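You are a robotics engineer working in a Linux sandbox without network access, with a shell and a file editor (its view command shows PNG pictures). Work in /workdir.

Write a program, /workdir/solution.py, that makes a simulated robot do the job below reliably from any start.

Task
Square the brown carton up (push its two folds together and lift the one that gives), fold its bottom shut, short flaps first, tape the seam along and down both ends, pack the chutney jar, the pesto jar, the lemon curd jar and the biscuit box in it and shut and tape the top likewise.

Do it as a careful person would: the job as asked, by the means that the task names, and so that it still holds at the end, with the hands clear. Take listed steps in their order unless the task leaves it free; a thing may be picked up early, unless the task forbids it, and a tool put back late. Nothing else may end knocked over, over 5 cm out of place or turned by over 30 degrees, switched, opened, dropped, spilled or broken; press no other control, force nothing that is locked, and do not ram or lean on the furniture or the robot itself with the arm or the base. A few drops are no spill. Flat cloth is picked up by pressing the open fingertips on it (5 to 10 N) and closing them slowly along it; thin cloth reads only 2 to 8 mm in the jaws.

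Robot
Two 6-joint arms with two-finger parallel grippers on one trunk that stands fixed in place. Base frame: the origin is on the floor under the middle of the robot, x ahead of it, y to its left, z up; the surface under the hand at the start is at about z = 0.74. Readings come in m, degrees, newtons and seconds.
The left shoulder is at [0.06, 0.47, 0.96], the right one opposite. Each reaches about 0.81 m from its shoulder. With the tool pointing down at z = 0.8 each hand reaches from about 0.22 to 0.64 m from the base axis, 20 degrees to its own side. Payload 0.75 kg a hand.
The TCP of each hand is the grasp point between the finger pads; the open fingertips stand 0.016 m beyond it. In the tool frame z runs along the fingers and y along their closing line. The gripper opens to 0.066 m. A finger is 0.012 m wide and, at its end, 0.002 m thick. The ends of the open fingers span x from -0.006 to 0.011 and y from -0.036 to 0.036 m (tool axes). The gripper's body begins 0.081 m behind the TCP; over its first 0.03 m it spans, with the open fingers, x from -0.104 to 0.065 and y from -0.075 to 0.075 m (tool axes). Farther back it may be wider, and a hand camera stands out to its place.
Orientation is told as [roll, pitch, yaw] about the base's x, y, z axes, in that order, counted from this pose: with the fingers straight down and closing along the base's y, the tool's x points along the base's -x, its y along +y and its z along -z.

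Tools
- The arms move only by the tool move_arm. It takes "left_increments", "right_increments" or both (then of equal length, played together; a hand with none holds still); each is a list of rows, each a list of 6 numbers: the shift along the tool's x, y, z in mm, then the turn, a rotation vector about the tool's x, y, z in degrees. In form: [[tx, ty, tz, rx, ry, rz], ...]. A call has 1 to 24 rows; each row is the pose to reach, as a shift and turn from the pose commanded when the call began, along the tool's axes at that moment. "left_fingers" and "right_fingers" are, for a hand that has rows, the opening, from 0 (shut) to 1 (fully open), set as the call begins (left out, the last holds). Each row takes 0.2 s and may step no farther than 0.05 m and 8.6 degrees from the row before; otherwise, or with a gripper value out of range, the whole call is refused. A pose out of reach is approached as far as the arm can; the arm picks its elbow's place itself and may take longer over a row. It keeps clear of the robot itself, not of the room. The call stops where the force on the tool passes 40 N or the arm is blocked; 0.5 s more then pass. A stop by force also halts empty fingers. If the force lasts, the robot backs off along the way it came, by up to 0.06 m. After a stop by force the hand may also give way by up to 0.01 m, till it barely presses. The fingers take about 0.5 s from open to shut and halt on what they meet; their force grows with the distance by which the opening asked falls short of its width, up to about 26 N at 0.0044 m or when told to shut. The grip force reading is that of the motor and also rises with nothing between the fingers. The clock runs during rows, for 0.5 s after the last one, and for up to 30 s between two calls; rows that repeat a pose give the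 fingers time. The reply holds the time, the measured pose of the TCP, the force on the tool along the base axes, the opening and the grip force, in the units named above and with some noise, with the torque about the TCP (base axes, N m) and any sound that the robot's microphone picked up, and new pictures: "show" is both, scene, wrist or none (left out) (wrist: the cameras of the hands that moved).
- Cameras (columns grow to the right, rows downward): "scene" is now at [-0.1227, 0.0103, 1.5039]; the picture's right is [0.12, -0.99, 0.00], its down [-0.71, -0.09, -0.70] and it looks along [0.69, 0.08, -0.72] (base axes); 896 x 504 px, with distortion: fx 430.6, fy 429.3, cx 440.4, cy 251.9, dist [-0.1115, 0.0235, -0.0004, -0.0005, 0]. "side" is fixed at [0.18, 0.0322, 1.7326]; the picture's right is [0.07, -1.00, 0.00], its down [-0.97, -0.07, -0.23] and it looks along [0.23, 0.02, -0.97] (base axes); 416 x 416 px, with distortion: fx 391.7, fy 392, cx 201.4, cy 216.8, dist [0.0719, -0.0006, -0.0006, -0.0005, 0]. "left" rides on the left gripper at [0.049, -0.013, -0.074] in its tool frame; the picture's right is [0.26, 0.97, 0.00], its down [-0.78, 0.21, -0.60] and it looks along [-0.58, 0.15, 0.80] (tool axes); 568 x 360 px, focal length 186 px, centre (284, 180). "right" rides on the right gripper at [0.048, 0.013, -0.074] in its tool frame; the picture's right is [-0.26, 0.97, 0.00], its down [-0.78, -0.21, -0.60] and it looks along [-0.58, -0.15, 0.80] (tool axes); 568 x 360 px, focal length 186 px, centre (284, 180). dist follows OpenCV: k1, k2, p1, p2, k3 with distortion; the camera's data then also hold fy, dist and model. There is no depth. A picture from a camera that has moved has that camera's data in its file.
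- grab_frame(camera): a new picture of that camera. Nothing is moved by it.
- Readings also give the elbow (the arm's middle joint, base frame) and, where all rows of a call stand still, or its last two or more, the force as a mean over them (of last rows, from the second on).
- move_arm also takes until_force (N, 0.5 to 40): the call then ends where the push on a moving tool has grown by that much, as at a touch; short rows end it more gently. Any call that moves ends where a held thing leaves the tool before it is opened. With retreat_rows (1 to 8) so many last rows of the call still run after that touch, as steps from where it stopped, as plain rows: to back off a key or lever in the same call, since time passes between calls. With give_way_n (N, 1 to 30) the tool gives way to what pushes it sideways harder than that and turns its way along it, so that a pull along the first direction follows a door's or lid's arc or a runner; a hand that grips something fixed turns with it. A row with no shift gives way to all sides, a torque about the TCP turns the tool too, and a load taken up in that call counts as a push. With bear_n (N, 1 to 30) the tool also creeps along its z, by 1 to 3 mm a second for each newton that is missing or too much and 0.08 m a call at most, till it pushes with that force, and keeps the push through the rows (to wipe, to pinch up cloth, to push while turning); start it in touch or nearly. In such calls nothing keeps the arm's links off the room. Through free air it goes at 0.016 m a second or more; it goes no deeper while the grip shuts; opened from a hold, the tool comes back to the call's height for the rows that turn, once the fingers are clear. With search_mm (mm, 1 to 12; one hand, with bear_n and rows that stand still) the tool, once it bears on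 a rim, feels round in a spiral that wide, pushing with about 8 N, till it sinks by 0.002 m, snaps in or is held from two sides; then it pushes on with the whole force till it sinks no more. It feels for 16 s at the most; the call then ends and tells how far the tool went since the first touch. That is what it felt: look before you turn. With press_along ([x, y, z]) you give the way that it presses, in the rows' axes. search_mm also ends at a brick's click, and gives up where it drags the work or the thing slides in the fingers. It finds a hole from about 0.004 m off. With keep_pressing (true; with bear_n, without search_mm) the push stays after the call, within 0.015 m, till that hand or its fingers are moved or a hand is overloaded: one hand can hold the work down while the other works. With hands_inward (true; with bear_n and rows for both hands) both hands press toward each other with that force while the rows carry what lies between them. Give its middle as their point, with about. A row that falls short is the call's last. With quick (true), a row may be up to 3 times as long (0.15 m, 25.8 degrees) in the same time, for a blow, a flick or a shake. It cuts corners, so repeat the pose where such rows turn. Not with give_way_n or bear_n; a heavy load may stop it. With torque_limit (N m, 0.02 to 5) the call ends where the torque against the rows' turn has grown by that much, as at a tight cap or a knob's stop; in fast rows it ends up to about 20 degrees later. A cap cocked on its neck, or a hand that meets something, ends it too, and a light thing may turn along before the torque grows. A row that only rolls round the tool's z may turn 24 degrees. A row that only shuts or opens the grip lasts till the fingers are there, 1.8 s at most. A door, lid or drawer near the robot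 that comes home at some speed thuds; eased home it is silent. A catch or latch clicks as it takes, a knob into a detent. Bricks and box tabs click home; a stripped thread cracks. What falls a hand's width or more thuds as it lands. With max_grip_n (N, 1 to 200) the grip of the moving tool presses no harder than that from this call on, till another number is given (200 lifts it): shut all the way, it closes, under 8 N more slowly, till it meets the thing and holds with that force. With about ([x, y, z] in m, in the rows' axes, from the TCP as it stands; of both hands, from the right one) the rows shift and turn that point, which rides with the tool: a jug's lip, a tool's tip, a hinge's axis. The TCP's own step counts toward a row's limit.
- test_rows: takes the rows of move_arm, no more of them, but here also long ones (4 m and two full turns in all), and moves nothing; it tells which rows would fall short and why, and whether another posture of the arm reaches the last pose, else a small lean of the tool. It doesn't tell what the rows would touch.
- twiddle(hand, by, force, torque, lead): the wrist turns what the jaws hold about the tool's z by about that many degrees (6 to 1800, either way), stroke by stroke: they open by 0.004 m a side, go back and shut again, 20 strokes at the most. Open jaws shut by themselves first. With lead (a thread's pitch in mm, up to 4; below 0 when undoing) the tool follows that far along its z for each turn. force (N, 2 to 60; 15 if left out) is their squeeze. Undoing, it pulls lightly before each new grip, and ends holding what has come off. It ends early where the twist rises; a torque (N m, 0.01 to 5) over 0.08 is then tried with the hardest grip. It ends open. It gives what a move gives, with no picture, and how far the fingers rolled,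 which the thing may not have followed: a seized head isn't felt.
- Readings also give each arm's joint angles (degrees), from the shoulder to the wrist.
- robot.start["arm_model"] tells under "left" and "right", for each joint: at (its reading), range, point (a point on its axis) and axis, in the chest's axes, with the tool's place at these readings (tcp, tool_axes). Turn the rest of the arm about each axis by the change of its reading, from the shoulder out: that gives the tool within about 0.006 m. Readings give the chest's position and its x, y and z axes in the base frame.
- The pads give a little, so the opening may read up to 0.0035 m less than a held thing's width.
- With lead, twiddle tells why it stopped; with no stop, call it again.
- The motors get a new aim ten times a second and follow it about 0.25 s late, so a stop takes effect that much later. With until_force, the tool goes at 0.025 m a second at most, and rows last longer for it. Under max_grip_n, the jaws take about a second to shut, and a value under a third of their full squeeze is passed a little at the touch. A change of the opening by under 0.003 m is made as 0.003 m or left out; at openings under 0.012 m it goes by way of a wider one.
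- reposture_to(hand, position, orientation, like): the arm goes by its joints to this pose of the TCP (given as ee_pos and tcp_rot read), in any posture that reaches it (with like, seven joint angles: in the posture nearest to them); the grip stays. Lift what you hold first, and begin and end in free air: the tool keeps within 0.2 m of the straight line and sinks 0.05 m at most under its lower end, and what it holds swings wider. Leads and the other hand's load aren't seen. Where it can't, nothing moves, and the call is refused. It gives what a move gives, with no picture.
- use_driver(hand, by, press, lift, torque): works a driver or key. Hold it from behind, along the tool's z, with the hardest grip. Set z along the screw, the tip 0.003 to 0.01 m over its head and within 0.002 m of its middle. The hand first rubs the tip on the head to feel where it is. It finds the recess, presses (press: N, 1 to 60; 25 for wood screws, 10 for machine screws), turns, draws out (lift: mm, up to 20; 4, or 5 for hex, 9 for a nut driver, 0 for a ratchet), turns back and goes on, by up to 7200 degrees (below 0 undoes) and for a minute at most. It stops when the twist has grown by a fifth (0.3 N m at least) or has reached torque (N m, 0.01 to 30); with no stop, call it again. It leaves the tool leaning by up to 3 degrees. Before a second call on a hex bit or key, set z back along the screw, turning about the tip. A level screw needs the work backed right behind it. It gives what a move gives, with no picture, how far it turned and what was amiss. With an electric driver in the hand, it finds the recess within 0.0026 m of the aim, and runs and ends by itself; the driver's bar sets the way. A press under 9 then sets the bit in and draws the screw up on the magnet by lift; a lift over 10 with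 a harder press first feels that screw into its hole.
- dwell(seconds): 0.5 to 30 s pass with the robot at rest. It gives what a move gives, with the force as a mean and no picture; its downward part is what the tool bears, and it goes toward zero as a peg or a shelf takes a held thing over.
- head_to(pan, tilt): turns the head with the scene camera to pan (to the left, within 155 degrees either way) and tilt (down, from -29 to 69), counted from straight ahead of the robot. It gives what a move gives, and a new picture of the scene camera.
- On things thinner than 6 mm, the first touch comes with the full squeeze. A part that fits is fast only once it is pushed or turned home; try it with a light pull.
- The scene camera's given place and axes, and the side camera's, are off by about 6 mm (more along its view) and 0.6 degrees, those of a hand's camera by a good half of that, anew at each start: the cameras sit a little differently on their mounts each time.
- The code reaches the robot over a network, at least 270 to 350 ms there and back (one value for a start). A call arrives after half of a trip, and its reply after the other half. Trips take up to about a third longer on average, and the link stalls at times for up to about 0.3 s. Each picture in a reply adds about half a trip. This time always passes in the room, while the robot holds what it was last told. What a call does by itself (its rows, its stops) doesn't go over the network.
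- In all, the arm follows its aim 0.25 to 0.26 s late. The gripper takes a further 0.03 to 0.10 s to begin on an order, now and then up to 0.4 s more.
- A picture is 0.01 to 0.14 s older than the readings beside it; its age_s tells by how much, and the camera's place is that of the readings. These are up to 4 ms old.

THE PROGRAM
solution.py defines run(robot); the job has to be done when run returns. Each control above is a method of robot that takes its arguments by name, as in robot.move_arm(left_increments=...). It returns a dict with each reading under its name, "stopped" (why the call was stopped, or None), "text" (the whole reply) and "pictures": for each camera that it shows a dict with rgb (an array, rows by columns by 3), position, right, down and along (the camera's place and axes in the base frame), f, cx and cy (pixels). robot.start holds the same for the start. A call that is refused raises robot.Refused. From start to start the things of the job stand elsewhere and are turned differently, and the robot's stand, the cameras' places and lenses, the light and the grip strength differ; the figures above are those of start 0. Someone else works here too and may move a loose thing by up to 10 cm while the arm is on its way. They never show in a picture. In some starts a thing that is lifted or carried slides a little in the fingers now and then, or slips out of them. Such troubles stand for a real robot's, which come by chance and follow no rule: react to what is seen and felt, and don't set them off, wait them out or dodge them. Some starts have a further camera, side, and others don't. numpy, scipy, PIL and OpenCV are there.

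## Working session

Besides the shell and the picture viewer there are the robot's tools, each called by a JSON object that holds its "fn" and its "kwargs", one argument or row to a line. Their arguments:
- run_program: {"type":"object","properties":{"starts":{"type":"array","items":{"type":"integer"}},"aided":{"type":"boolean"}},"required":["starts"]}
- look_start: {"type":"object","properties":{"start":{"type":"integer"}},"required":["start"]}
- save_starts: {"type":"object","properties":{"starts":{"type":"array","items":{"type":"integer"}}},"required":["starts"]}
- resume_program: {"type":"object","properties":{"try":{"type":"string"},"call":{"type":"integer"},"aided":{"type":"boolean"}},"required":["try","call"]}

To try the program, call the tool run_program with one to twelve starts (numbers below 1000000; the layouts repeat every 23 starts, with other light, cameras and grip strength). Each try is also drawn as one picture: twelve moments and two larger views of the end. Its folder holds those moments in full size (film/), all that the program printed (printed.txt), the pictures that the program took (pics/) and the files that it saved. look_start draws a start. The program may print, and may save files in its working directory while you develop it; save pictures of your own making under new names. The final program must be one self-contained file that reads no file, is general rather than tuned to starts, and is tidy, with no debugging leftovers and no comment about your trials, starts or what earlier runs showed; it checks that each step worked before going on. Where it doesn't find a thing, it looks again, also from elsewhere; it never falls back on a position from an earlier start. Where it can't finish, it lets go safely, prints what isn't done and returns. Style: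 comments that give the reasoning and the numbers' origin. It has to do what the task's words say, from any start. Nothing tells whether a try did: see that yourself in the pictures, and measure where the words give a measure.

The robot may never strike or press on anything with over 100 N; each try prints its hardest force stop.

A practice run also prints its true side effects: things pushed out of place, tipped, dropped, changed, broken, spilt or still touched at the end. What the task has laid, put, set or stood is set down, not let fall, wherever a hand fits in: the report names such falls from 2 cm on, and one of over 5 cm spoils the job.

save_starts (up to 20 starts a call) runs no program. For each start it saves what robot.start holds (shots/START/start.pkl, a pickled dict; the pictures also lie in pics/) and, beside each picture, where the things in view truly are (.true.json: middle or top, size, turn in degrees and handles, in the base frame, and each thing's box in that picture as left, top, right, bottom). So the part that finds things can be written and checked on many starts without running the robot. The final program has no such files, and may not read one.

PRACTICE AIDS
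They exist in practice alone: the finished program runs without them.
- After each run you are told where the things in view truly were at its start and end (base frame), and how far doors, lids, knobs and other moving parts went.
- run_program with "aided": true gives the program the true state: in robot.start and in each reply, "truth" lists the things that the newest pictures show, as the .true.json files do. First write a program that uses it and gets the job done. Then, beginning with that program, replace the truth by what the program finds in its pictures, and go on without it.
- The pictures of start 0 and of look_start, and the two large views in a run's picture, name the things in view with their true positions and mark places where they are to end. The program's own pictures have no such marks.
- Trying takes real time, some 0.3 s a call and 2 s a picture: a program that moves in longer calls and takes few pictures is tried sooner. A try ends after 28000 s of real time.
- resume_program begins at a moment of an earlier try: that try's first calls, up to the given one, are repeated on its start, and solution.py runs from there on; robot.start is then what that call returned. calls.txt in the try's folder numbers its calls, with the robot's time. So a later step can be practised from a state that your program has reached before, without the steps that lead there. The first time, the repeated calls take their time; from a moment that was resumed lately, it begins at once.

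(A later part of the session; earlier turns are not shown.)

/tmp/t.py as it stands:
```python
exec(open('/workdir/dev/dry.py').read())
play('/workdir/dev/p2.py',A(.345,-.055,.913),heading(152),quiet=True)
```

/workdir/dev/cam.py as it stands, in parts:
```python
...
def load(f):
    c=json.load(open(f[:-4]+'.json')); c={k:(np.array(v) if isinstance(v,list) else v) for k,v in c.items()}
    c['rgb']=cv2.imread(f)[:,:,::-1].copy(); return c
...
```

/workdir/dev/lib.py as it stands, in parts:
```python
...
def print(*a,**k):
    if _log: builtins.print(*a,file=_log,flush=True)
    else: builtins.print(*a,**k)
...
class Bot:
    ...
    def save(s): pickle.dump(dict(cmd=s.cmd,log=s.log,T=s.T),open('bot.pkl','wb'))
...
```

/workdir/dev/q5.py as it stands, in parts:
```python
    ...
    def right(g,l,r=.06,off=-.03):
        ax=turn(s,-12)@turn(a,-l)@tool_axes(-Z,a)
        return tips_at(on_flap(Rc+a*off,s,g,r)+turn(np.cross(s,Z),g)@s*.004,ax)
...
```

```bash
cd /workdir && cat src/c_square.py src/d_flaps.py dev/q3.py dev/q4.py dev/gun0.py dev/t.py
```

```text
# ----------------------------------------------------------------------------
# Squaring the carton.  Flat, it has a frame: `origin` under the middle of the front wall, `across`
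# from its left fold to its right one, and `up` toward the top flaps.
# ----------------------------------------------------------------------------
TABLE = 0.74
LENGTH, WIDTH, HEIGHT, FLAP, BOARD = 0.2, 0.15, 0.101, 0.074, 0.0035
SQUARING_PLACE = vec(0.39, -0.10, TABLE), heading(-70)  # clear of the tray, both folds in easy reach


def drag_flat(body, origin, across):
    """Slide the flat carton to the squaring place under both hands: one hand alone would spin it."""
    def pads(origin, across, height):
        return {body.left: tips_at(origin - across * 0.07 + Z * height, leaning(across, 12)),
                body.right: tips_at(origin + across * 0.2 + Z * height, leaning(-across, 12))}

    body.place(pads(origin, across, 0.035), fingers={body.left: 1, body.right: 1})
    body.move(pads(origin, across, 0.008), step=0.008)
    body.move(pads(*SQUARING_PLACE, 0.008), step=0.012)
    body.move({arm: [(arm.pose[0] + Z * 0.005, arm.goal[1]), (arm.pose[0] + Z * 0.055, arm.goal[1])]
               for arm in body.arms})


def corner_at(point, toward, tilt):
    """The shut, leaning hand with the upper corner of its 12 mm wide fingertips at `point`."""
    axes = leaning(toward, tilt)
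    return tips_at(point + axes[:, 0] * 0.006, axes)


def square_up(body, origin, across, raised):
    """Push the two folds together and lift the right one till the tube pops open, then bend it square.

    The push only buckles the carton where it acts on the creases themselves, 3.5 and 9 mm above the
    table.  A fingertip that stands on the table meets them with its upper corner when it leans by 15
    and by 42 degrees; `raised` lifts the right one further.  Tells whether the fold followed.
    """
    left, right = body.arms
    up = np.cross(Z, across)
    folds = origin - across * LENGTH / 2, origin + across * (LENGTH / 2 + WIDTH)

    def outside(gap, height):
        return {left: corner_at(folds[0] - across * gap + Z * (height + 0.003), across, 15),
                right: corner_at(folds[1] + across * gap + Z * (height + 0.008), -across, 42)}

    body.move(outside(0.025, 0.06), fingers={left: 0, right: 0})
    body.place(outside(0.016, 0.016))
    body.feel({left: -Z, right: -Z}, 0.03, lag=0.003, step=0.003)
    body.move({left: (flat(left.goal[0]) + Z * (left.pose[0][2] - 0.004), left.goal[1]),
               right: (flat(right.goal[0]) + Z * (right.pose[0][2] + raised), right.goal[1])})
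    if not body.feel({right: -across}, 0.09, lag=0.014, step=0.007):
        return False
    right.goal = right.pose[0], right.goal[1]
    crease = right.tips - right.goal[1][:, 0] * 0.006 - turn(-up, 2) @ across * WIDTH

    def fold(angle, shift=0.0):
        """The fingertip's corner stays in the notch of the fold, which turns half as fast as the wall."""
        return corner_at(crease + shift + turn(-up, angle) @ across * WIDTH, -across,
                         np.interp(angle, (20, 50, 90), (42, 25, 3)))

    def squeeze(angle, force):
        return {right: -unit(across * LENGTH + turn(-up, angle) @ across * WIDTH) * force}

    # At 44 degrees the fold of a carton that is still flat lies 23 mm outside the arc.
    for angle, force in ((2, 6), (6, 12), (10, 18), (14, 21), (21, 12), (32, 7), (44, 6)):
        body.move({right: fold(angle)}, push=squeeze(angle, force), step=0.01, rest=1)
        body.st('%d %d'%(angle,force),[right]); body.ang()
        if abs(right.lag @ across) > 0.012:
            return False

    # The creases spring back by 50 degrees, so the tube is opened to 80 to stay open at 30.  The rising
    # left wall would meet the left hand's camera: that hand leans away, a little sideways to keep its
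    # wrist bent, and the tube is handed to the right meanwhile so that it does not lean over the tray.
    stop = left.tips + Z * 0.003
    for angle, aside, ahead, lean in ((46, 0.01, 0, 15), (50, 0.04, 0, 22), (62, 0.06, 0, 33), (78, 0.07, 0, 40),
                                      (62, 0.06, 0.01, 33), (48, 0.04, 0.02, 22), (32, 0.02, 0.02, 15)):
        shift = across * aside + up * ahead
        axes = tool_axes(across * np.tan(np.radians(lean)) - up * (lean - 15) / 90 - Z, -across)
        body.move({right: fold(angle, shift), left: tips_at(stop + shift, axes)},
                  push=squeeze(angle, 6), step=0.012, swing=4)
        body.st(angle); body.ang()
    body.move({right: right.goal}, push={right: np.zeros(3)})
    body.move({right: [right.shifted(across * 0.02), right.shifted(across * 0.02 + Z * 0.1)],
               left: [left.shifted(Z * 0.03 - across * 0.02), tips_at(stop + Z * 0.25 - across * 0.04, leaning(across, 10))]})
    return True


PARKED = vec(40, -9, 96, 0, 93, 5)  # either arm's joints with the hand high on its own side
WORK_PLACE = vec(0.35, -0.07, TABLE), heading(155)  # both hands reach all four flaps, and the gun the seam
RIM = TABLE + FLAP + HEIGHT  # height of the upper creases while the tube stands on its lower flaps




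def pinch(crease, outward, angle, back, radius=0.05):
    """The hand that holds a flap by its free edge, `angle` degrees inward from upright."""
    flap = turn(np.cross(outward, Z), angle) @ Z
    return crease + flap * radius, tool_axes(-flap, back)


def long_flaps(body, centre, along, corner, spreads=(0, 0)):
    """Both hands' poses on the long flaps of a tube whose corner angle is `corner`, 90 being square.

    They hold toward opposite corners, so that bringing them together squares the tube.
    """
    side = np.cross(Z, along)
    half = turn(Z, corner) @ along * WIDTH / 2
    return {body.left: pinch(centre - half - along * 0.04, -side, -spreads[0], along),
            body.right: pinch(centre + half + along * 0.02, side, -spreads[1], along)}


def stand_tube(body, crease, across, corner):
    """Take the lying tube by its upper bottom flap, stand it bottom up and bend it square."""
    left, right = body.arms
    up = np.cross(Z, across)
    grasp = crease + across * 0.02 - up * 0.05

    def dipping(tilt):
        return tool_axes(turn(across, -tilt) @ up, across)

    # There is no room behind the flap for a straight way in: the lower finger swings under its edge.
    body.move({right: (grasp - up * 0.03 + Z * 0.11, dipping(75))}, fingers={right: 0.65})
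    body.place({right: (grasp - up * 0.035 + Z * 0.03, dipping(50))}, step=0.02, swing=4)
    body.move({right: [(grasp - up * 0.02 + Z * 0.004, dipping(40)), (grasp, dipping(24))]}, step=0.012, swing=4)
    body.settle(right)
    body.grip({right: 0})
    body.st('grip'); body.ang()

    # Turning about the level long edge keeps the tube's weight from shearing it.
    hung = long_flaps(body, vec(0.31, -0.12, RIM + 0.02), heading(-112), corner)
    body.move({right: [(grasp + Z * 0.07 + up * 0.01, dipping(32)), (grasp + Z * 0.15 + up * 0.02, dipping(55)),
                       (grasp + Z * 0.18 + up * 0.02, dipping(90)), hung[right]]}, step=0.015, swing=4)
    body.settle(right)
    body.ang('hung')


def bend_square(body, crease, along):
    """The left hand takes the other long flap, at `crease`, and both bend the hanging tube square."""
    left, right = body.arms
    point, axes = pinch(crease - along * 0.04, np.cross(along, Z), 0, along)
    body.travel({left: left.nearest((point + Z * 0.06 + Y * 0.02, axes), left.goal_joints)}, fingers={left: 0.65})
    body.place({left: (point + Z * 0.045, axes)})
    body.move({left: (point, axes)}, step=0.015)
    body.grip({left: 0})
    body.st('both'); body.ang()
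    # The creases spring back by about 47 degrees: bent to their limit of 135 they leave the tube square.
    # A crease is stiff till it has once been bent by 20 degrees.  The left flap is loosened here, for a
    # push to fold it later; the right one stays stiff, for the short flaps to square the tube against.
    for x, y, yaw, corner, spreads in (
            (0.32, -0.10, -135, 60, (5, 5)), (0.33, -0.07, -155, 90, (20, 5)), (0.33, -0.06, -170, 115, (40, 5)),
            (0.33, -0.06, -175, 148, (52, 5)), (0.33, -0.06, -175, 122, (30, 5)), (0.32, -0.05, -172, 104, (-8, 6))):
        body.move(long_flaps(body, vec(x, y, RIM + 0.02), heading(yaw), corner, spreads), step=0.01, swing=4)
        body.st(corner); body.ang()
    body.grip({left: 0.7})
    body.move({left: left.shifted(Z * 0.05 + Y * 0.03)})
    body.travel({left: PARKED})
    body.move({right: long_flaps(body, vec(0.345, -0.06, RIM + 0.014), heading(148), 102)[right]}, step=0.01, swing=4)
    body.feel({right: -Z}, 0.02, lag=0.002, step=0.003)
    body.grip({right: 0.7})
    body.move({right: right.shifted(Z * 0.055)})
    body.ang('free')


# ----------------------------------------------------------------------------
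# Folding the flaps.  A flap is given by the middle of its crease and the direction out of the box.
# ----------------------------------------------------------------------------
OPENING = 0.066


def on_flap(crease, outward, angle, radius):
    """A point of a flap that stands `angle` degrees inward from upright."""
    return crease + turn(np.cross(outward, Z), angle) @ Z * radius


def nip(crease, outward, side, angle, tilt, radius=0.034):
    """The hand that pinches a flap, its tips `radius` from the point `crease`.

    It leans by `tilt` in the flap's plane toward `side`, where its camera is.
    """
    flap = turn(np.cross(outward, Z), angle) @ Z
    s, c = np.sin(np.radians(tilt)), np.cos(np.radians(tilt))
    return tips_at(crease + flap * radius, tool_axes(-flap * c - side * s, side * c - flap * s))


def bend_flap(body, arm, hold, angles):
    """Bend a flap in a pinch, `hold(angle)` being the hand's pose: a push would shove the light carton."""
    point, axes = hold(angles[0])
    body.move({arm: (point - axes[:, 2] * 0.055, axes)}, fingers={arm: 0.8})
    body.place({arm: (point, axes)}, step=0.015)
    body.grip({arm: 0})
    body.st('pinched',[arm]); body.ang()
    for start, end in zip(angles, angles[1:]):
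        body.move({arm: [hold(angle) for angle in np.linspace(start, end, 5)[1:]]}, step=0.01, swing=4)
        body.st('bent',[arm]); body.ang()
    body.grip({arm: 0.7})
    body.move({arm: arm.shifted(-arm.goal[1][:, 2] * 0.055)})
    body.ang('left')


def prod(crease, outward, angle, lean, back, radius=0.056):
    """The shut hand with its tips on a flap, leaning away from the box."""
    return tips_at(on_flap(crease, outward, angle, radius) + turn(np.cross(outward, Z), angle) @ outward * 0.004,
                   tool_axes(turn(np.cross(outward, Z), -lean) @ -Z, back))
def run(robot):
    b=Body(robot,resume=("069",76)); L,R=b.arms
    for x, y, yaw, corner, spreads in (
            (0.32, -0.10, -135, 60, (5, 5)), (0.33, -0.07, -155, 90, (20, 5)), (0.33, -0.06, -170, 115, (40, 5)),
            (0.33, -0.06, -175, 148, (52, 5)), (0.33, -0.06, -175, 122, (30, 5)), (0.32, -0.05, -172, 104, (-8, 6))):
        b.move(long_flaps(b, vec(x, y, RIM + 0.02), heading(yaw), corner, spreads), step=0.01, swing=4)
        b.st(corner); b.ang()
    b.grip({L:.7}); b.move({L: L.shifted(Z*.05+Y*.03)}); b.travel({L:PARKED}); b.ang()
    b.move({R:long_flaps(b,vec(.345,-.06,RIM+.014),heading(-212),102)[R]},step=.01,swing=4); b.ang('moved')
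    b.feel({R:-Z},.02,lag=.002,step=.003)
    b.grip({R:.7}); b.move({R: R.shifted(Z*.055)}); b.ang('S0')
    for n in ('left bottom','right bottom'):
        p,o,now=flap(b,n); s=np.cross(Z,o); s=s*np.sign(-s[1])
        bend_flap(b,R,lambda g: nip(p-s*.015,o,s,g,15),(now,42,25))
    b.mark('S1')
    M,a,s=frame(b); N=M+a*.1017; F=M-a*.1017
    down=turn(Z,-4)@tool_axes(-Z,s)
    def right(g,r): return tips_at(on_flap(F,-a,g,r)+Z*.002+a*.0345+s*.015,down)
    def left(g,r=.05): return tips_at(on_flap(N,a,g,r)+turn(np.cross(a,Z),g)@a*.005,leaning(-a,40))
    b.move({R:(right(5,.058)[0]+Z*.045,down)},fingers={R:1,L:0})
    b.travel({L:L.postures((left(0,.06)[0]+Z*.03+a*.01,left(0)[1]))[0]})
    b.place({L:left(8),R:right(8,.058)},step=.015); b.st(); b.ang()
    for g,r in ((25,.058),(45,.058),(60,.058),(75,.058),(88,.058)):
        b.move({L:left(min(g*1.2,96)),R:right(g,r)},step=.01,push={L:-turn(np.cross(a,Z),g)@a*4,R:turn(np.cross(-a,Z),g)@a*4}); b.st(g); b.ang()
    for k in range(5):
        hs=[h for h in b.arms if h.tips[2]>M[2]+.006]
        if not hs: break
        b.move({h:h.shifted(-Z*.005) for h in hs}); b.st('down'); b.ang()
    b.grab('right'); b.mark('S2')
def run(robot):
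    b=Body(robot,resume=("071",148)); L,R=b.arms
    M,a,s=frame(b); Lc=M-s*.0767+Z*.004; Rc=M+s*.0767+Z*.004
    def left(g,r=.063,l=78): return tips_at(on_flap(Lc,-s,g,r)+turn(np.cross(-s,Z),g)@-s*.004,tool_axes(s*np.sin(np.radians(l))-Z*np.cos(np.radians(l)),a))
    b.move({R:R.shifted(-Z*.003)},push={R:-Z*5})
    b.move({L:L.shifted(Y*.12+Z*.04)})
    b.travel({L:PARKED})
    b.travel({L:L.postures((left(-35)[0]+Z*.04-s*.03,left(0)[1]))[0]})
    b.place({L:left(-32)}); b.ang()
    for g in (-5,5,15,25,35,44,52):
        b.move({L:left(g)},step=.01,push={L:turn(np.cross(-s,Z),g)@s*3}); b.st(g); b.ang()
    if b.T['brown carton front bottom flap']['now']<35: return
    b.move({R:R.shifted(Z*.1+s*.02)},push={R:0*Z}); b.ang('off')
    for g in (62,75,90,97):
        b.move({L:left(g,l=max(50,130-g))},step=.01,push={L:turn(np.cross(-s,Z),g)@s*4}); b.st(g); b.ang()
al=np.radians(47)
eT=A(np.cos(al),0,np.sin(al)); nT=A(0,-1,0); G=np.column_stack([eT,nT,np.cross(eT,nT)])
ROLLER=G@A(.194,-.0325,.013)
def gunpose(P,T,phi):
    zg=np.cross(Z,T); e=-(T*np.cos(np.radians(phi))+Z*np.sin(np.radians(phi))); R=np.column_stack([e,np.cross(zg,e),zg])@G.T
    return P-R@ROLLER,R
def gun(b,cam='side'):
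    b.grab(cam); t=b.T.get('red tape gun'); R=b.right
    d=R.pose[1].T@(A(*t['centre'])-A(*t['handles'][0]))
    log('   gun',t['centre'],t['yaw'],t['tilt'],t['foot_top_z'],'ang %.1f'%np.degrees(np.arctan2(d[2],d[0])),'c in tool',(R.pose[1].T@(t['centre']-R.pose[0])).round(3),'old' if t['at']<b.n else '',{k:v for k,v in t.items() if k not in('name','centre','yaw','tilt','foot_top_z','handles','at','size','box')})
import sys
exec(open('/workdir/dev/dry.py').read())
v=[a for a in sys.argv[2:] if ',' in a]
k={}
if v: x=[float(t) for t in v[0].split(',')]; k=dict(M=A(*x[:3]),a=heading(x[3]))
play(sys.argv[1],quiet='v' not in sys.argv[2:],**k)
```

```bash
cd /workdir && ./L | tail -40; python3 dev/mont.py last scene 1.0 4 280,100,700,450 -8:
```

```text
/workdir/runs/075_start0/ 04:48
3 #185 l tip[ 0.342 -0.046  0.918] lag[-2.  2. -7.] F[ 0.  2. 17.] g0.0000 r tip[ 0.321 -0.137  0.978] lag[-0. -2. -1.] F[-6. -6. -1.] g0.0000
 #186 baB=6 frB=90 leB=90 lw=87 riB=90 | c [0.376, 0.007, 0.866] 149.0 90 
12 #187 l tip[ 0.343 -0.045  0.918] lag[-2.  1. -7.] F[-0.  4. 17.] g0.0000 r tip[ 0.325 -0.13   0.977] lag[-0. -2. -1.] F[ -8. -10.   0.] g0.0000
 #188 baB=13 frB=90 leB=90 lw=87 riB=90 | c [0.376, 0.008, 0.866] 149.0 90 
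20 #189 l tip[ 0.343 -0.045  0.918] lag[-3.  0. -7.] F[-1.  4. 17.] g0.0000 r tip[ 0.329 -0.123  0.975] lag[-0. -1. -1.] F[-6. -9.  2.] g0.0000
 #190 baB=20 frB=90 leB=90 lw=87 riB=90 | c [0.377, 0.008, 0.866] 149.0 90 
30 #191 l tip[ 0.343 -0.045  0.918] lag[-3.  0. -7.] F[-1.  5. 18.] g0.0000 r tip[ 0.335 -0.115  0.971] lag[-1. -1.  0.] F[-6. -8.  3.] g0.0000
 #192 baB=30 frB=90 leB=90 lw=87 riB=90 | c [0.377, 0.008, 0.866] 149.0 90 
45 #193 l tip[ 0.343 -0.045  0.918] lag[-3.  0. -7.] F[-1.  2. 18.] g0.0000 r tip[ 0.342 -0.104  0.962] lag[-1. -0.  1.] F[-5. -7.  3.] g0.0000
 #194 baB=44 frB=90 leB=90 lw=87 riB=90 | c [0.377, 0.008, 0.866] 149.0 90 
60 #195 l tip[ 0.343 -0.045  0.918] lag[-3.  0. -7.] F[-0.  3. 18.] g0.0000 r tip[ 0.347 -0.096  0.95 ] lag[-1. -0.  0.] F[-5. -6.  4.] g0.0000
 #196 baB=59 frB=90 leB=90 lw=87 riB=90 | c [0.377, 0.008, 0.866] 149.0 90 
75 #197 l tip[ 0.343 -0.045  0.918] lag[-3.  0. -7.] F[ 0.  4. 18.] g0.0000 r tip[ 0.351 -0.09   0.935] lag[-1. -0.  1.] F[-5. -7.  4.] g0.0000
 #198 baB=74 frB=90 leB=90 lw=87 riB=90 | c [0.377, 0.008, 0.866] 149.0 90 
90 #199 l tip[ 0.343 -0.046  0.918] lag[-2.  2. -7.] F[-0. -0. 17.] g0.0000 r tip[ 0.352 -0.088  0.919] lag[-1.  1.  2.] F[1. 1. 6.] g0.0000
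 #200 baB=90 frB=90 leB=90 lw=87 riB=90 | c [0.376, 0.007, 0.866] 149.0 90 
94 #201 l tip[ 0.343 -0.045  0.917] lag[-3.  1. -7.] F[-0.  4. 18.] g0.0000 r tip[ 0.353 -0.087  0.918] lag[-1.  0. -2.] F[-0. -2. 14.] g0.0000
 #202 baB=90 frB=90 leB=90 lw=87 riB=90 | c [0.376, 0.008, 0.866] 149.0 90 
off #204 baB=90 frB=53 frT=3 leB=90 lw=87 riB=90 | c [0.377, 0.008, 0.866] 149.0 90 
 #209 baB=90 frB=53 frT=3 leB=90 lw=87 riB=90 | c [0.377, 0.008, 0.866] 149.0 90 
50 #210 l tip[ 0.283 -0.019  0.957] lag[1. 0. 4.] F[-3.  8. -1.] g0.0659 r tip[ 0.353 -0.087  0.919] lag[-1. -0. -2.] F[ 0. -1. 14.] g0.0000
 #211 baB=90 frB=54 leB=90 lw=87 riB=90 | c [0.377, 0.008, 0.866] 149.0 90 
70 #212 l tip[ 0.281 -0.025  0.944] lag[0. 0. 1.] F[ 1. -2.  6.] g0.0657 r tip[ 0.353 -0.086  0.919] lag[-1. -1. -2.] F[ 1. -1. 14.] g0.0000
 #213 baB=90 frB=72 leB=90 lw=87 riB=90 | c [0.377, 0.008, 0.866] 149.0 90 
88 #214 l tip[ 0.279 -0.027  0.931] lag[ 2.  2. -0.] F[ 0. -2.  8.] g0.0655 r tip[ 0.353 -0.086  0.919] lag[-1. -1. -2.] F[ 1. -1. 13.] g0.0000
 #215 baB=90 frB=90 leB=90 lw=87 riB=90 | c [0.377, 0.008, 0.866] 149.0 90 
88 #216 l tip[ 0.278 -0.029  0.926] lag[ 4.  4. -8.] F[-5. 12. 16.] g0.0659 r tip[ 0.353 -0.087  0.918] lag[-1. -0. -2.] F[-1. -2. 14.] g0.0000
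 #217 baB=90 frB=88 leB=90 lw=87 riB=90 | c [0.377, 0.008, 0.866] 149.0 90 
held #219 baB=90 baT=3 frB=88 leB=90 lw=87 riB=90 | c [0.375, 0.006, 0.866] 149.0 90 
/workdir/runs/075_start0 8 (1680, 700)
```

View /workdir/v/m.png

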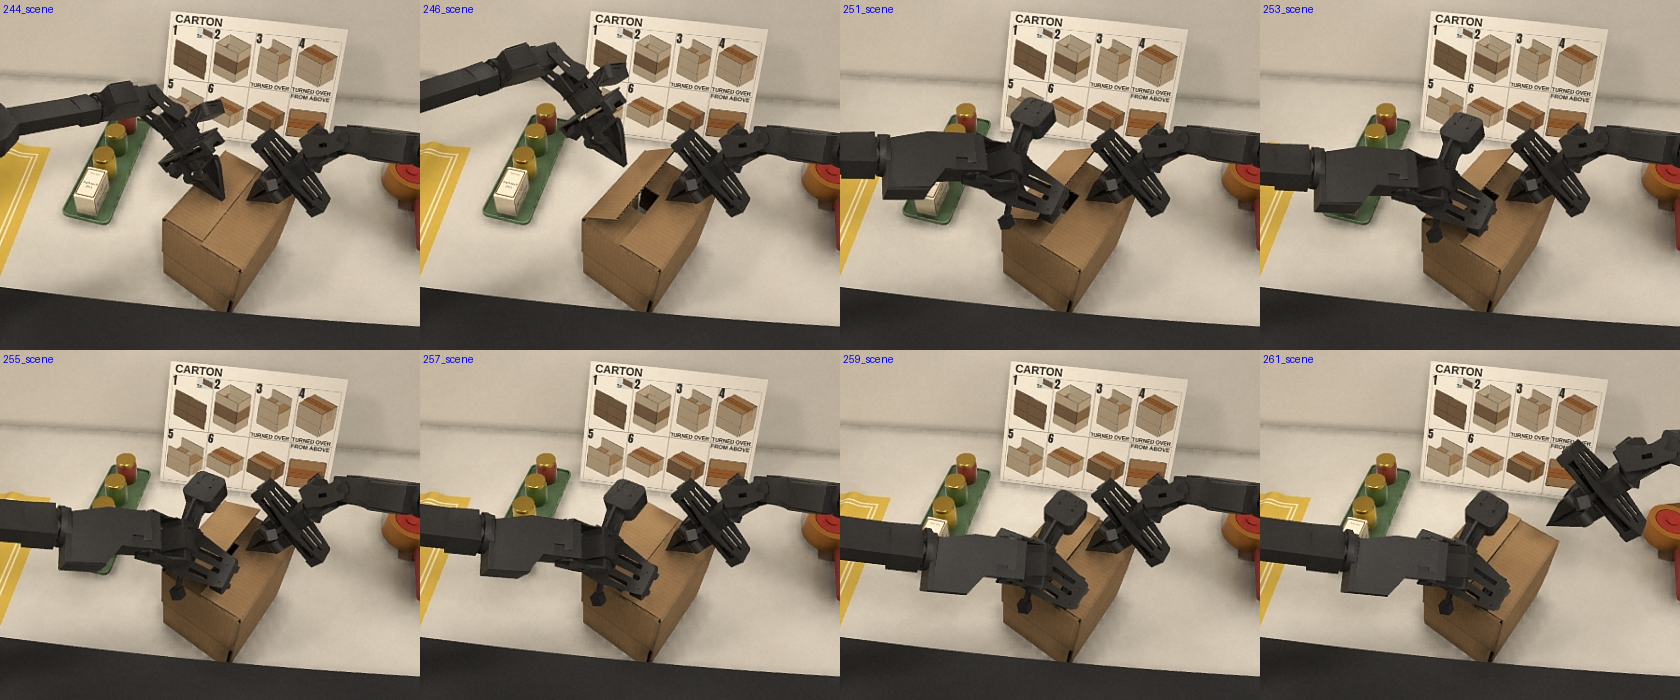

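```bash
cd /workdir
ls v runs | head -120; ls dev; ls runs/012*/pics runs/015*/pics | head -60
```

```text
runs:
003_start0
004_start0
005_start0
006_start0
007_start0
008_start1
009_start0
010_start1
011_start0
012_start0
013_start0
014_start0
015_start0
016_start0
017_start0
018_start0
019_start0
020_start0
020_start1
020_start2
021_start3
021_start4
022_start0
023_start0
024_start0
025_start0
026_start0
027_start0
028_start0
029_start0
030_start0
031_start0
032_start0
033_start0
034_start0
035_start0
036_start0
037_start0
038_start0
039_start0
040_start0
041_start0
042_start0
043_start0
044_start0
045_start0
046_start0
047_start0
048_start0
049_start0
050_start0
051_start0
052_start0
053_start0
054_start0
055_start0
056_start0
057_start0
058_start0
059_start0
060_start0
061_start0
062_start0
063_start0
064_start0
065_start0
066_start0
067_start0
068_start0
069_start0
070_start0
071_start0
072_start0
073_start0
074_start0
075_start0

v:
a.png
all0.png
all1.png
all2.png
all3.png
b.png
c.png
m.png
zone.png
an1.py
an2.py
an3.py
an4.py
an5.py
cal.py
cam.py
dry.py
e1.py
e10.py
e11.py
e12.py
e13.py
e14.py
e15.py
e2.py
e3.py
e4.py
e5.py
e6.py
e7.py
e8.py
e9.py
gun0.py
hooks.py
lay.py
lib.py
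mont.py
p1.py
p1r.py
p2.py
p3.py
p4.py
q1.py
q2.py
q3.py
q4.py
q5.py
t.py
zone.py
runs/012_start0/pics:
000_left.json
000_left.png
000_right.json
000_right.png
000_scene.json
000_scene.png
000_side.json
000_side.png
005_right.json
005_right.png
011_scene.json
011_scene.png
019_scene.json
019_scene.png
020_side.json
020_side.png
036_scene.json
036_scene.png
037_right.json
037_right.png
040_scene.json
040_scene.png
043_scene.json
043_scene.png
046_scene.json
046_scene.png
048_scene.json
048_scene.png

runs/015_start0/pics:
034_scene.json
034_scene.png
040_scene.json
040_scene.png
042_scene.json
042_scene.png
043_side.json
043_side.png
```

View /workdir/start0/pics/000_scene.png

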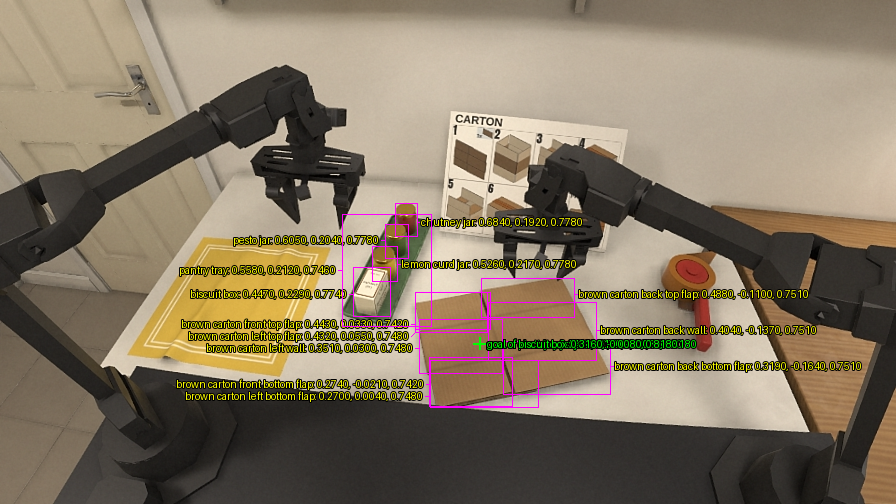

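```bash
cd /workdir && grep -l gunpose dev/*.py; for f in $(grep -l "gun" dev/e*.py); do echo "--- $f"; cat $f; done; python3 - <<'E'
from PIL import Image
ims=[Image.open('runs/012_start0/pics/'+n) for n in ('005_right.png','037_right.png')]
W=sum(i.width*2 for i in ims); m=Image.new('RGB',(W,720)); x=0
for i in ims: m.paste(i.resize((i.width*2,720),Image.LANCZOS),(x,0)); x+=i.width*2
m.resize((m.width*3//4,540)).save('v/m.png')
E
```

```text
dev/e4.py
dev/gun0.py
--- dev/e1.py
def run(robot):
    b=Bot(robot)

    g=dict(centre=[.528,-.489,.769],yaw=-14)
    c=A(*g['centre']); a=np.radians(g['yaw']); e=A(np.cos(a),np.sin(a),0); n=np.cross(Z,e)
    cam=A(.048,.013,-.074)
    def look(tgt,d,dist,yaw):
        # put the camera at tgt-d*dist, with tgt 25 degrees above the picture's middle
        Rc=np.column_stack([unit([-0.26,0.97,0]),unit([-0.78,-0.21,-0.6]),unit([-0.58,-0.15,0.8])])
        ray=Rc@unit([0,-.35,1])
        Ra=frame(ray,x=A(1,0,0)); Rb=frame(d,x=A(np.cos(np.radians(yaw)),np.sin(np.radians(yaw)),0)*-1+A(0,0,-.01))
        R=Rb@Ra.T; p=tgt-unit(d)*dist-R@cam
        print(p,rpy(R),[margin(q) for q in ik('right',p,R)])
        try:
            b.repo('right',p,R); b.grab('right'); b.st()
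        except robot.Refused as ex: print(ex)
    tip=c+e*.11
    look(tip,A(0,0,-1),.16,170)
    look(c,A(0,0,-1),.20,150)
    look(tip,-Z-n*.8,.16,-90)
    look(tip,-Z+n*.8,.17,90)
    look(tip,-Z-e*.6,.16,160)
    print(b.T.get('red tape gun')); b.save()
--- dev/e4.py
def run(robot):
    b=Body(robot,resume=('013',19)); o,u,v=A(.358,.006,.74),heading(-72),heading(18); L,R=b.arms
    b.move({L:L.shifted(Z*.1)}); b.move({L:L.shifted(Y*.15+Z*.05)})
    for P,T,phi,d in ((o-u*.025+v*.02+Z*.011,-v,75,.018),):
        b.place({R:gunpose(P+Z*.03,T,phi)}); log(R.goal_joints)
        b.move({R:gunpose(P+Z*(.006-d),T,phi)},step=.005,rest=5); b.st('pressed',[R]); gun(b,'scene')
        for i in range(4):
            b.move({R:R.shifted(T*.02)},step=.005); b.st('drag',[R]); log(R.goal_joints)
        gun(b,'scene'); b.mark()
        b.move({R:R.shifted(Z*.06)},step=.01); b.st('up',[R]); gun(b,'scene'); b.grab('side'); log(b.T.keys())
```

View /workdir/v/m.png

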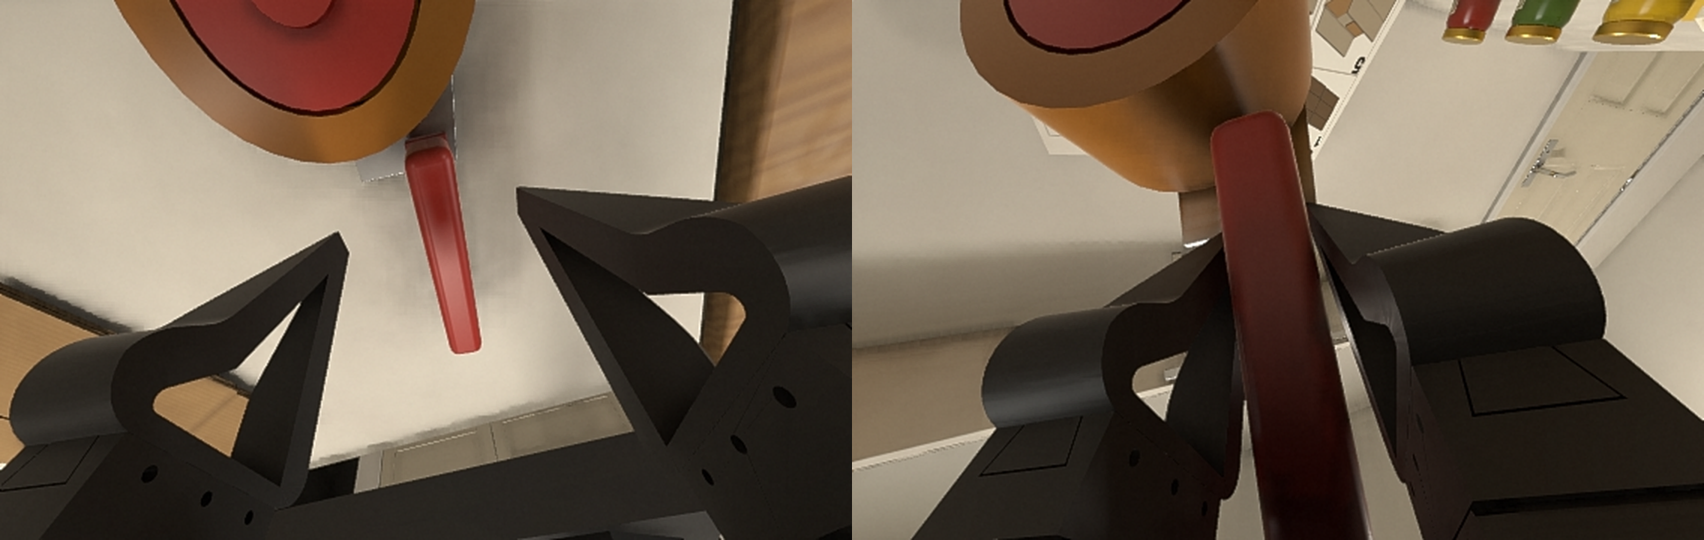

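```bash
cd /workdir && ls runs/00[3-7]*/pics | grep png | tr '\n' ' '; cat dev/e2.py dev/e3.py | head -60; python3 - <<'E'
from PIL import Image
import glob
for r in ('003','004'):
    print(r,sorted(glob.glob('runs/%s*/pics/*right.png'%r)))
E
```

```text
000_left.png 000_right.png 000_scene.png 000_side.png 002_right.png 004_right.png 007_right.png 009_scene.png 010_scene.png 000_left.png 000_right.png 000_scene.png 000_side.png 001_scene.png 000_left.png 000_right.png 000_scene.png 000_side.png 002_right.png 005_right.png 007_right.png 010_right.png 000_left.png 000_right.png 000_scene.png 000_side.png 006_left.png 007_right.png 020_left.png 021_right.png 022_scene.png 024_scene.png 026_scene.png 028_scene.png 030_scene.png 032_scene.png 034_scene.png 036_scene.png 038_scene.png 041_scene.png 000_left.png 000_right.png 000_scene.png 000_side.png 018_left.png 019_right.png 020_scene.png 022_scene.png 024_scene.png 026_scene.png 028_scene.png 030_scene.png 032_scene.png 034_scene.png 036_scene.png 039_scene.png def run(robot):
    b=Body(robot); o,u,v=flat_frame(b.T); L,R=b.arms
    RL=leaning(u,20); RR=leaning(-u,40)
    Apt=o-u*.1; B=o+u*.1; C=o+u*.25
    b.repo(L,tips_at(Apt-u*.025+Z*.12,RL)); b.repo(R,tips_at(C+u*.025+Z*.12,RR))
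    b.move({L:tips_at(Apt-u*.02+Z*.016,RL),R:tips_at(C+u*.02+Z*.016,RR)},fingers={L:0,R:0}); b.st('above')
    b.settle(L,R); b.st('settled')
    b.feel({L:-Z,R:-Z},.03); b.st('down')
    b.move({a:(a.goal[0]+Z*(a.pose[0][2]-a.goal[0][2]+.0015),a.goal[1]) for a in b.arms}); b.st('up')
    for i in range(7):
        d=.01 if i==0 else .004
        b.move({L:L.shifted(u*d),R:R.shifted(-u*d)}); b.st('in')
    b.ang(); b.mark()
    p0=R.goal[0].copy(); 
    for a in (5,10,20,35,50,70,90):
        t=np.radians(a); 
        b.move({R:(p0+(.15*np.cos(t)-.15)*u+Z*(.15*np.sin(t)-.015*a/90),RR)},step=.015); b.st(a); b.ang()
    b.mark()
    b.move({R:R.shifted(u*.05)}); b.ang('released')
    b.call('dwell',seconds=10); b.ang('later')
def run(robot):
    b=Bot(robot); h='right'; I=[0,1,3,4,5,6]
    P=(A(.4,-.3,.95),hand(A(1,0,0),0)); Q=(A(.35,-.1,1.0),hand(unit(A(1,1,0)),40)); S=(A(.55,-.4,1.0),hand(unit(A(1,0,0)),20))
    b.repo(h,*P)
    def e(t):
        q=b.q(h); qc=min(ik(h,*b.cmd[h]),key=lambda x:np.abs(x-q).sum()); print(t,(qc-q)[I].round(1),((b.pose(h)[0]-b.cmd[h][0])*1000).round(1))
    for i in range(5):
        for t,w in(('Q',Q),('S',S),('P',P)):
            b.move(right=w); e(t)
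    for i in range(4):
        b.move(right=P,hold=3); e('still')
    for i in range(3):
        b.call('dwell',seconds=3); e('dwell')
    for i in range(10):
        b.rel(r=A(0,.003,0)); e('+y')
    b.save()
003 ['runs/003_start0/pics/000_right.png', 'runs/003_start0/pics/002_right.png', 'runs/003_start0/pics/004_right.png', 'runs/003_start0/pics/007_right.png']
004 ['runs/004_start0/pics/000_right.png']
```

```bash
cd /workdir && python3 - <<'E'
from PIL import Image
import glob
fs=sorted(glob.glob('runs/005*/pics/*right.png'))[1:]+sorted(glob.glob('runs/003*/pics/*right.png'))[1:3]
m=Image.new('RGB',(568*3,720))
for k,f in enumerate(fs): m.paste(Image.open(f),(568*(k%3),360*(k//3)))
m.save('v/m.png')
E
```

```text
(no output)
```

View /workdir/v/m.png

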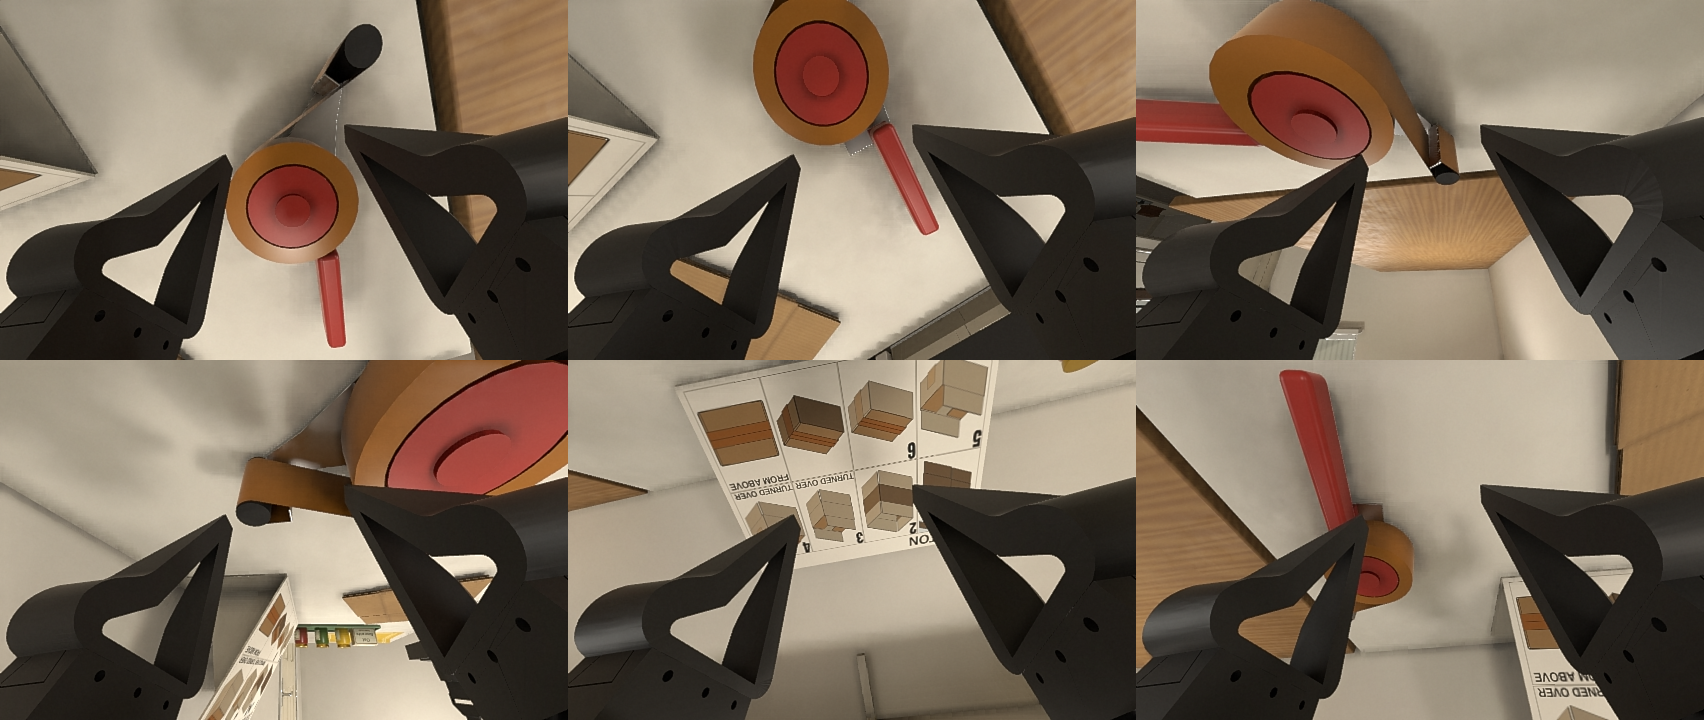

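```bash
cd /workdir && cat dev/dry.py && python3 - <<'E'
import json
for t in json.load(open('shots/0/pics/000_scene.true.json')) if isinstance(json.load(open('shots/0/pics/000_scene.true.json')),list) else json.load(open('shots/0/pics/000_scene.true.json')).values(): print(t if 'gun' in str(t) else '',end='')
for t in json.load(open('shots/0/pics/000_side.true.json')): print(t if 'gun' in str(t) else '',end='')
E
grep -h gun runs/01[2-5]*/log.txt runs/01[2-5]*/printed.txt | head -20
```

```text
import glob,os
for f in sorted(glob.glob('/workdir/src/*.py')): exec(open(f).read())
np.set_printoptions(precision=3,suppress=True,linewidth=200)
A=vec
def jp(q): return ' '.join('%5.0f'%x for x in q) if q is not None else 'none'
def dry(arm,q,poses,show=3):
    cur=arm.chain(q)[2]; k=0; worst=(999,999,0)
    for p in poses:
        n=int(max(np.linalg.norm(p[0]-cur[0])/.03,np.linalg.norm(rotvec(cur[1].T@p[1]))/6))+1
        for s in between(cur,p,n):
            q2=arm.nearest(s,q)
            if q2 is None: print('unreachable',s[0]); return None
            worst=(min(worst[0],room(q2)),min(worst[1],abs(q2[4])),max(worst[2],np.abs(q2-q).max())); q=q2; k+=1
            if show and k%show==0: print('  ',jp(q),s[0])
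        cur=p
    print('end',jp(q),'room %.0f minq5 %.0f maxstep %.0f'%worst); return q
def low(arm,q):
    p,R=arm.chain(q)[2]
    pts=[A(0,y,.016) for y in(-.036,.036)]+[A(x,y,z) for x,y,z in((0,.075,-.085),(0,-.075,-.085),(-.104,0,-.085),(-.104,0,-.125),(.065,0,-.08))]
    P=np.array([p+R@t for t in pts]); return P[P[:,2].argmin()]
def jdry(arm,q0,q1):
    for t in np.linspace(0,1,7): q=q0+(q1-q0)*t; print('  ',jp(q),arm.chain(q)[2][0],'low',low(arm,q))
R=Arm('right');L=Arm('left')
def _box(x,y,z,d=.012):
    g=[np.linspace(a,b,int(abs(b-a)/d)+2) for a,b in(x,y,z)]; P=np.stack(np.meshgrid(*g,indexing='ij'),-1).reshape(-1,3)
    return P[np.any([np.isclose(P[:,i],e) for i,r in enumerate((x,y,z)) for e in r],0)]
def handpts(arm): return np.vstack([_box((-.03,.03),(-.075,.075),(-.111,-.081)),_box((-.104,-.04),(-.022,.022),(-.13,-.085)),_box((.037,.065),(.013*arm.sign-.013,.013*arm.sign+.013),(-.088,-.06)),_box((-.035,.035),(-.035,.035),(-.22,-.111))])
HP={R:handpts(R),L:handpts(L)}
OBST={}
GAP={R:.066,L:.066}
def fingerpts(g):
    P=[]
    for z in np.linspace(.016,-.081,12):
        t=(.016-z)/.075; w=.002+.04*min(t,1); x=.006+.014*min(t,1)
        P+=[(i,sg*(g/2+j),z) for sg in(1,-1) for i in(-x,0,x) for j in np.linspace(0,w,4)]
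    return np.array(P)
def clear(arm,q):
    p,Rm=arm.chain(q)[2]; P=p+HP[arm]@Rm.T; o={}
    for n,(c,ax,h) in OBST.items():
        d=np.abs((P-c)@ax)-h; o[n]=(np.linalg.norm(np.maximum(d,0),axis=1)+np.minimum(d.max(1),0)).min()
    return o,np.vstack([P,p+fingerpts(GAP[arm])@Rm.T])
def carton_obst(M,a,up=.078):
    ax=np.column_stack([a,np.cross(Z,a),Z]); top=M[2]+up
    OBST['box']=(A(M[0],M[1],(top+.74)/2),ax,A(.104,.079,(top-.74)/2))
OBST['plat']=(A(0,0,.6),np.eye(3),A(.2,.6,.225))
class Fake(Body):
    """Plays a routine offline and reports the joints."""
    def __init__(s,ql,qr,quiet=False):
        s.left,s.right=s.arms=L,R; s.quiet=quiet; s.worst={}; s.T={}; s.n=0
        for a,q in((L,ql),(R,qr)): a.joints=A(*q); a.pose=a.chain(a.joints)[2]; a.gap=.0035; a.force=np.zeros(3); a.take_stock()
        s.tr={L:[],R:[]}
        for a in s.arms:
            def aim(pose,fade=True,a=a,f=Arm.aim):
                q0=a.goal_joints; r=f(a,pose,fade); s.tr[a].append((a.goal_joints,np.abs(a.goal_joints-q0).max())); return r
            a.aim=aim
    def send(s,rows,fingers=None,**o):
        from scipy.spatial import cKDTree
        for a,f in (fingers or {}).items(): GAP[a]=.066*f
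        n=max(len(s.tr[a]) for a in s.arms); cl={a:{} for a in s.arms}; hh=9
        for i in range(n):
            PP=[]
            for a in s.arms:
                o,P=clear(a,s.tr[a][min(i,len(s.tr[a])-1)][0] if s.tr[a] else a.goal_joints); PP.append(P)
                for k,v in o.items(): cl[a][k]=min(v,cl[a].get(k,9))
            hh=min(hh,cKDTree(PP[0]).query(PP[1])[0].min())
        for a in rows:
            a.pose=a.goal; a.joints=a.goal_joints; a.sent=rows[a][-1]; t=s.tr[a]; s.tr[a]=[]
            if not t: continue
            w=min(room(q) for q,_ in t),min(abs(q[4]) for q,_ in t),max(d for _,d in t),min(np.hypot(*(a.chain(q)[1]-a.shoulder)[:2]) for q,_ in t),min(low(a,q)[2] for q,_ in t)
            bad=w[0]<8 or w[1]<20 or w[2]>17 or w[3]<.14 or hh<.012 or min(cl[a].values())<.008
            if (bad or not s.quiet) and len(t)>1: print(a.name[0],jp(a.joints),a.tips,'room %.0f q5 %.0f step %.0f rad %.2f low %.3f'%w,'hh %.3f'%hh,*['%s %.3f'%kv for kv in cl[a].items() if kv[1]<.03],'<<<<' if bad else '')
    def call(s,*a,**k): return {}
    def feel(s,ways,*a,**k): return list(ways)
    def st(s,*a,**k): pass
    def ang(s,*a,**k): pass
    def mark(s,*a,**k): pass
    def grab(s,*a,**k): pass
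def dump(*a): pass
log=print
def fake_from(run,n,quiet=False):
    import pickle
    H=pickle.load(open(glob.glob('/workdir/runs/%s*/hist.pkl'%run)[0],'rb')); st=pickle.loads(H[n])
    b=Fake(st['left']['goal_joints'],st['right']['goal_joints'],quiet); b.T=st['T']; b.extra=st['extra']; GAP[L]=st['left']['gap']; GAP[R]=st['right']['gap']; return b
def play(f,M=None,a=None,quiet=False):
    """dry-run an experiment file; M,a override the truth's carton pose."""
    import re
    src=open(f).read(); m=re.search(r'resume=\("(\d+)",(\d+)\)',src); g=globals()
    h=open('/workdir/dev/hooks.py').read(); exec(h[h.index('def flat_frame'):].replace('def dump','def dump_'),g)
    if M is not None:
        def flap(b,n):
            s=np.cross(Z,a); o={'left':-a,'right':a,'back':s,'front':-s}[n.split()[0]]
            return M+o*(.1017 if abs(o@a)>.5 else .0767)+Z*.004*(abs(o@a)<.5),o,0
        g['flap']=flap
    g['BB']=fake_from(m[1],int(m[2]),quiet)
    try: carton_obst(*g['frame'](g['BB'],os.environ.get('W','bottom'))[:2],float(os.environ.get('UP',.078)))
    except Exception as e: print('no carton',e)
    exec(re.sub(r'Body\(robot,resume=\("\d+",\d+\)\)','BB',src),g); g['run'](None)
def scan(tag,arm,poses):
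    q=None; o=[]
    for p in poses:
        q2=(arm.postures(p) or [None])[0] if q is None else arm.nearest(p,q)
        o.append(jp(q2)); q=q2 if q2 is not None else q
    print(tag,arm.name[0],' |'.join(o))
{'name': 'red tape gun', 'centre': [0.529, -0.482, 0.928], 'size': [0.307, 0.125, 0.058], 'yaw': -13.0, 'tilt': 47, 'foot_top_z': [0.794, 1.061], 'handles': [[0.463, -0.485, 0.997]], 'at': 9}
{'name': 'red tape gun', 'centre': [0.445, -0.176, 1.002], 'size': [0.307, 0.125, 0.058], 'yaw': 2.0, 'tilt': 133, 'foot_top_z': [0.862, 1.142], 'handles': [[0.367, -0.164, 1.055]], 'at': 16}
{'name': 'red tape gun', 'centre': [0.431, -0.14, 0.892], 'size': [0.307, 0.125, 0.058], 'yaw': 2.0, 'tilt': 132, 'foot_top_z': [0.75, 1.034], 'handles': [[0.354, -0.127, 0.946]], 'at': 33}
{'name': 'red tape gun', 'centre': [0.419, -0.101, 0.892], 'size': [0.307, 0.125, 0.058], 'yaw': 2.0, 'tilt': 132, 'foot_top_z': [0.75, 1.033], 'handles': [[0.342, -0.088, 0.946]], 'at': 36}
{'name': 'red tape gun', 'centre': [0.414, -0.074, 0.891], 'size': [0.307, 0.125, 0.058], 'yaw': 0.0, 'tilt': 132, 'foot_top_z': [0.749, 1.032], 'handles': [[0.337, -0.059, 0.945]], 'at': 39}
   gun [0.471, -0.125, 0.964] -8.0 91 [0.798, 1.13] ang 48.5 c in tool [ 0.04  -0.018  0.032]  {}
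   gun [0.472, -0.124, 0.912] -7.0 90 [0.746, 1.078] ang 47.9 c in tool [ 0.041 -0.017  0.031]  {}
   gun [0.435, -0.118, 0.913] -7.0 90 [0.747, 1.078] ang 48.7 c in tool [ 0.04  -0.017  0.032]  {}
   gun [0.394, -0.11, 0.913] -5.0 91 [0.748, 1.079] ang 48.5 c in tool [ 0.039 -0.017  0.031]  {}
   gun [0.354, -0.1, 0.914] -4.0 91 [0.748, 1.08] ang 49.2 c in tool [ 0.036 -0.016  0.031]  {}
   gun [0.423, -0.116, 0.892] 169.0 90 [0.729, 1.055] ang 45.2 c in tool [ 0.048 -0.013  0.034]  {}
   gun [0.456, -0.124, 0.851] 171.0 89 [0.689, 1.013] ang 45.8 c in tool [ 0.05  -0.014  0.038]  {}
   gun [0.481, -0.124, 0.837] 171.0 89 [0.689, 0.984] ang 44.4 c in tool [ 0.051 -0.015  0.038]  {}
   gun [0.435, -0.118, 0.906] -8.0 89 [0.745, 1.067] ang 47.5 c in tool [ 0.042 -0.015  0.029]  {}
   gun [0.381, 0.053, 0.912] 13.0 88 [0.745, 1.078] ang 44.4 c in tool [ 0.041 -0.017  0.032]  {}
   gun [0.312, 0.025, 0.912] 15.0 88 [0.745, 1.078] ang 45.0 c in tool [ 0.04  -0.018  0.032]  {}
   gun [0.302, 0.018, 0.938] 10.0 87 [0.772, 1.105] ang 46.0 c in tool [ 0.041 -0.018  0.033]  {}
dict_keys(['brown carton', 'chutney jar', 'brown carton inside', 'pesto jar', 'lemon curd jar', 'biscuit box', 'brown carton back bottom flap', 'brown carton back wall', 'brown carton front bottom flap', 'brown carton left bottom flap', 'brown carton left wall', 'brown carton back top flap', 'brown carton front top flap', 'brown carton left top flap', 'pantry tray', 'red tape gun', 'brown carton right wall', 'brown carton right bottom flap', 'brown carton right top flap', 'leaflet'])
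    b.move({R:gunpose(P,-u,phi)},swing=3); b.st(phi,[R]); b.grab('scene')
    b.move({R:gunpose(P,T,phi)},swing=3); b.st(phi,[R]); gun(b,'scene')
```

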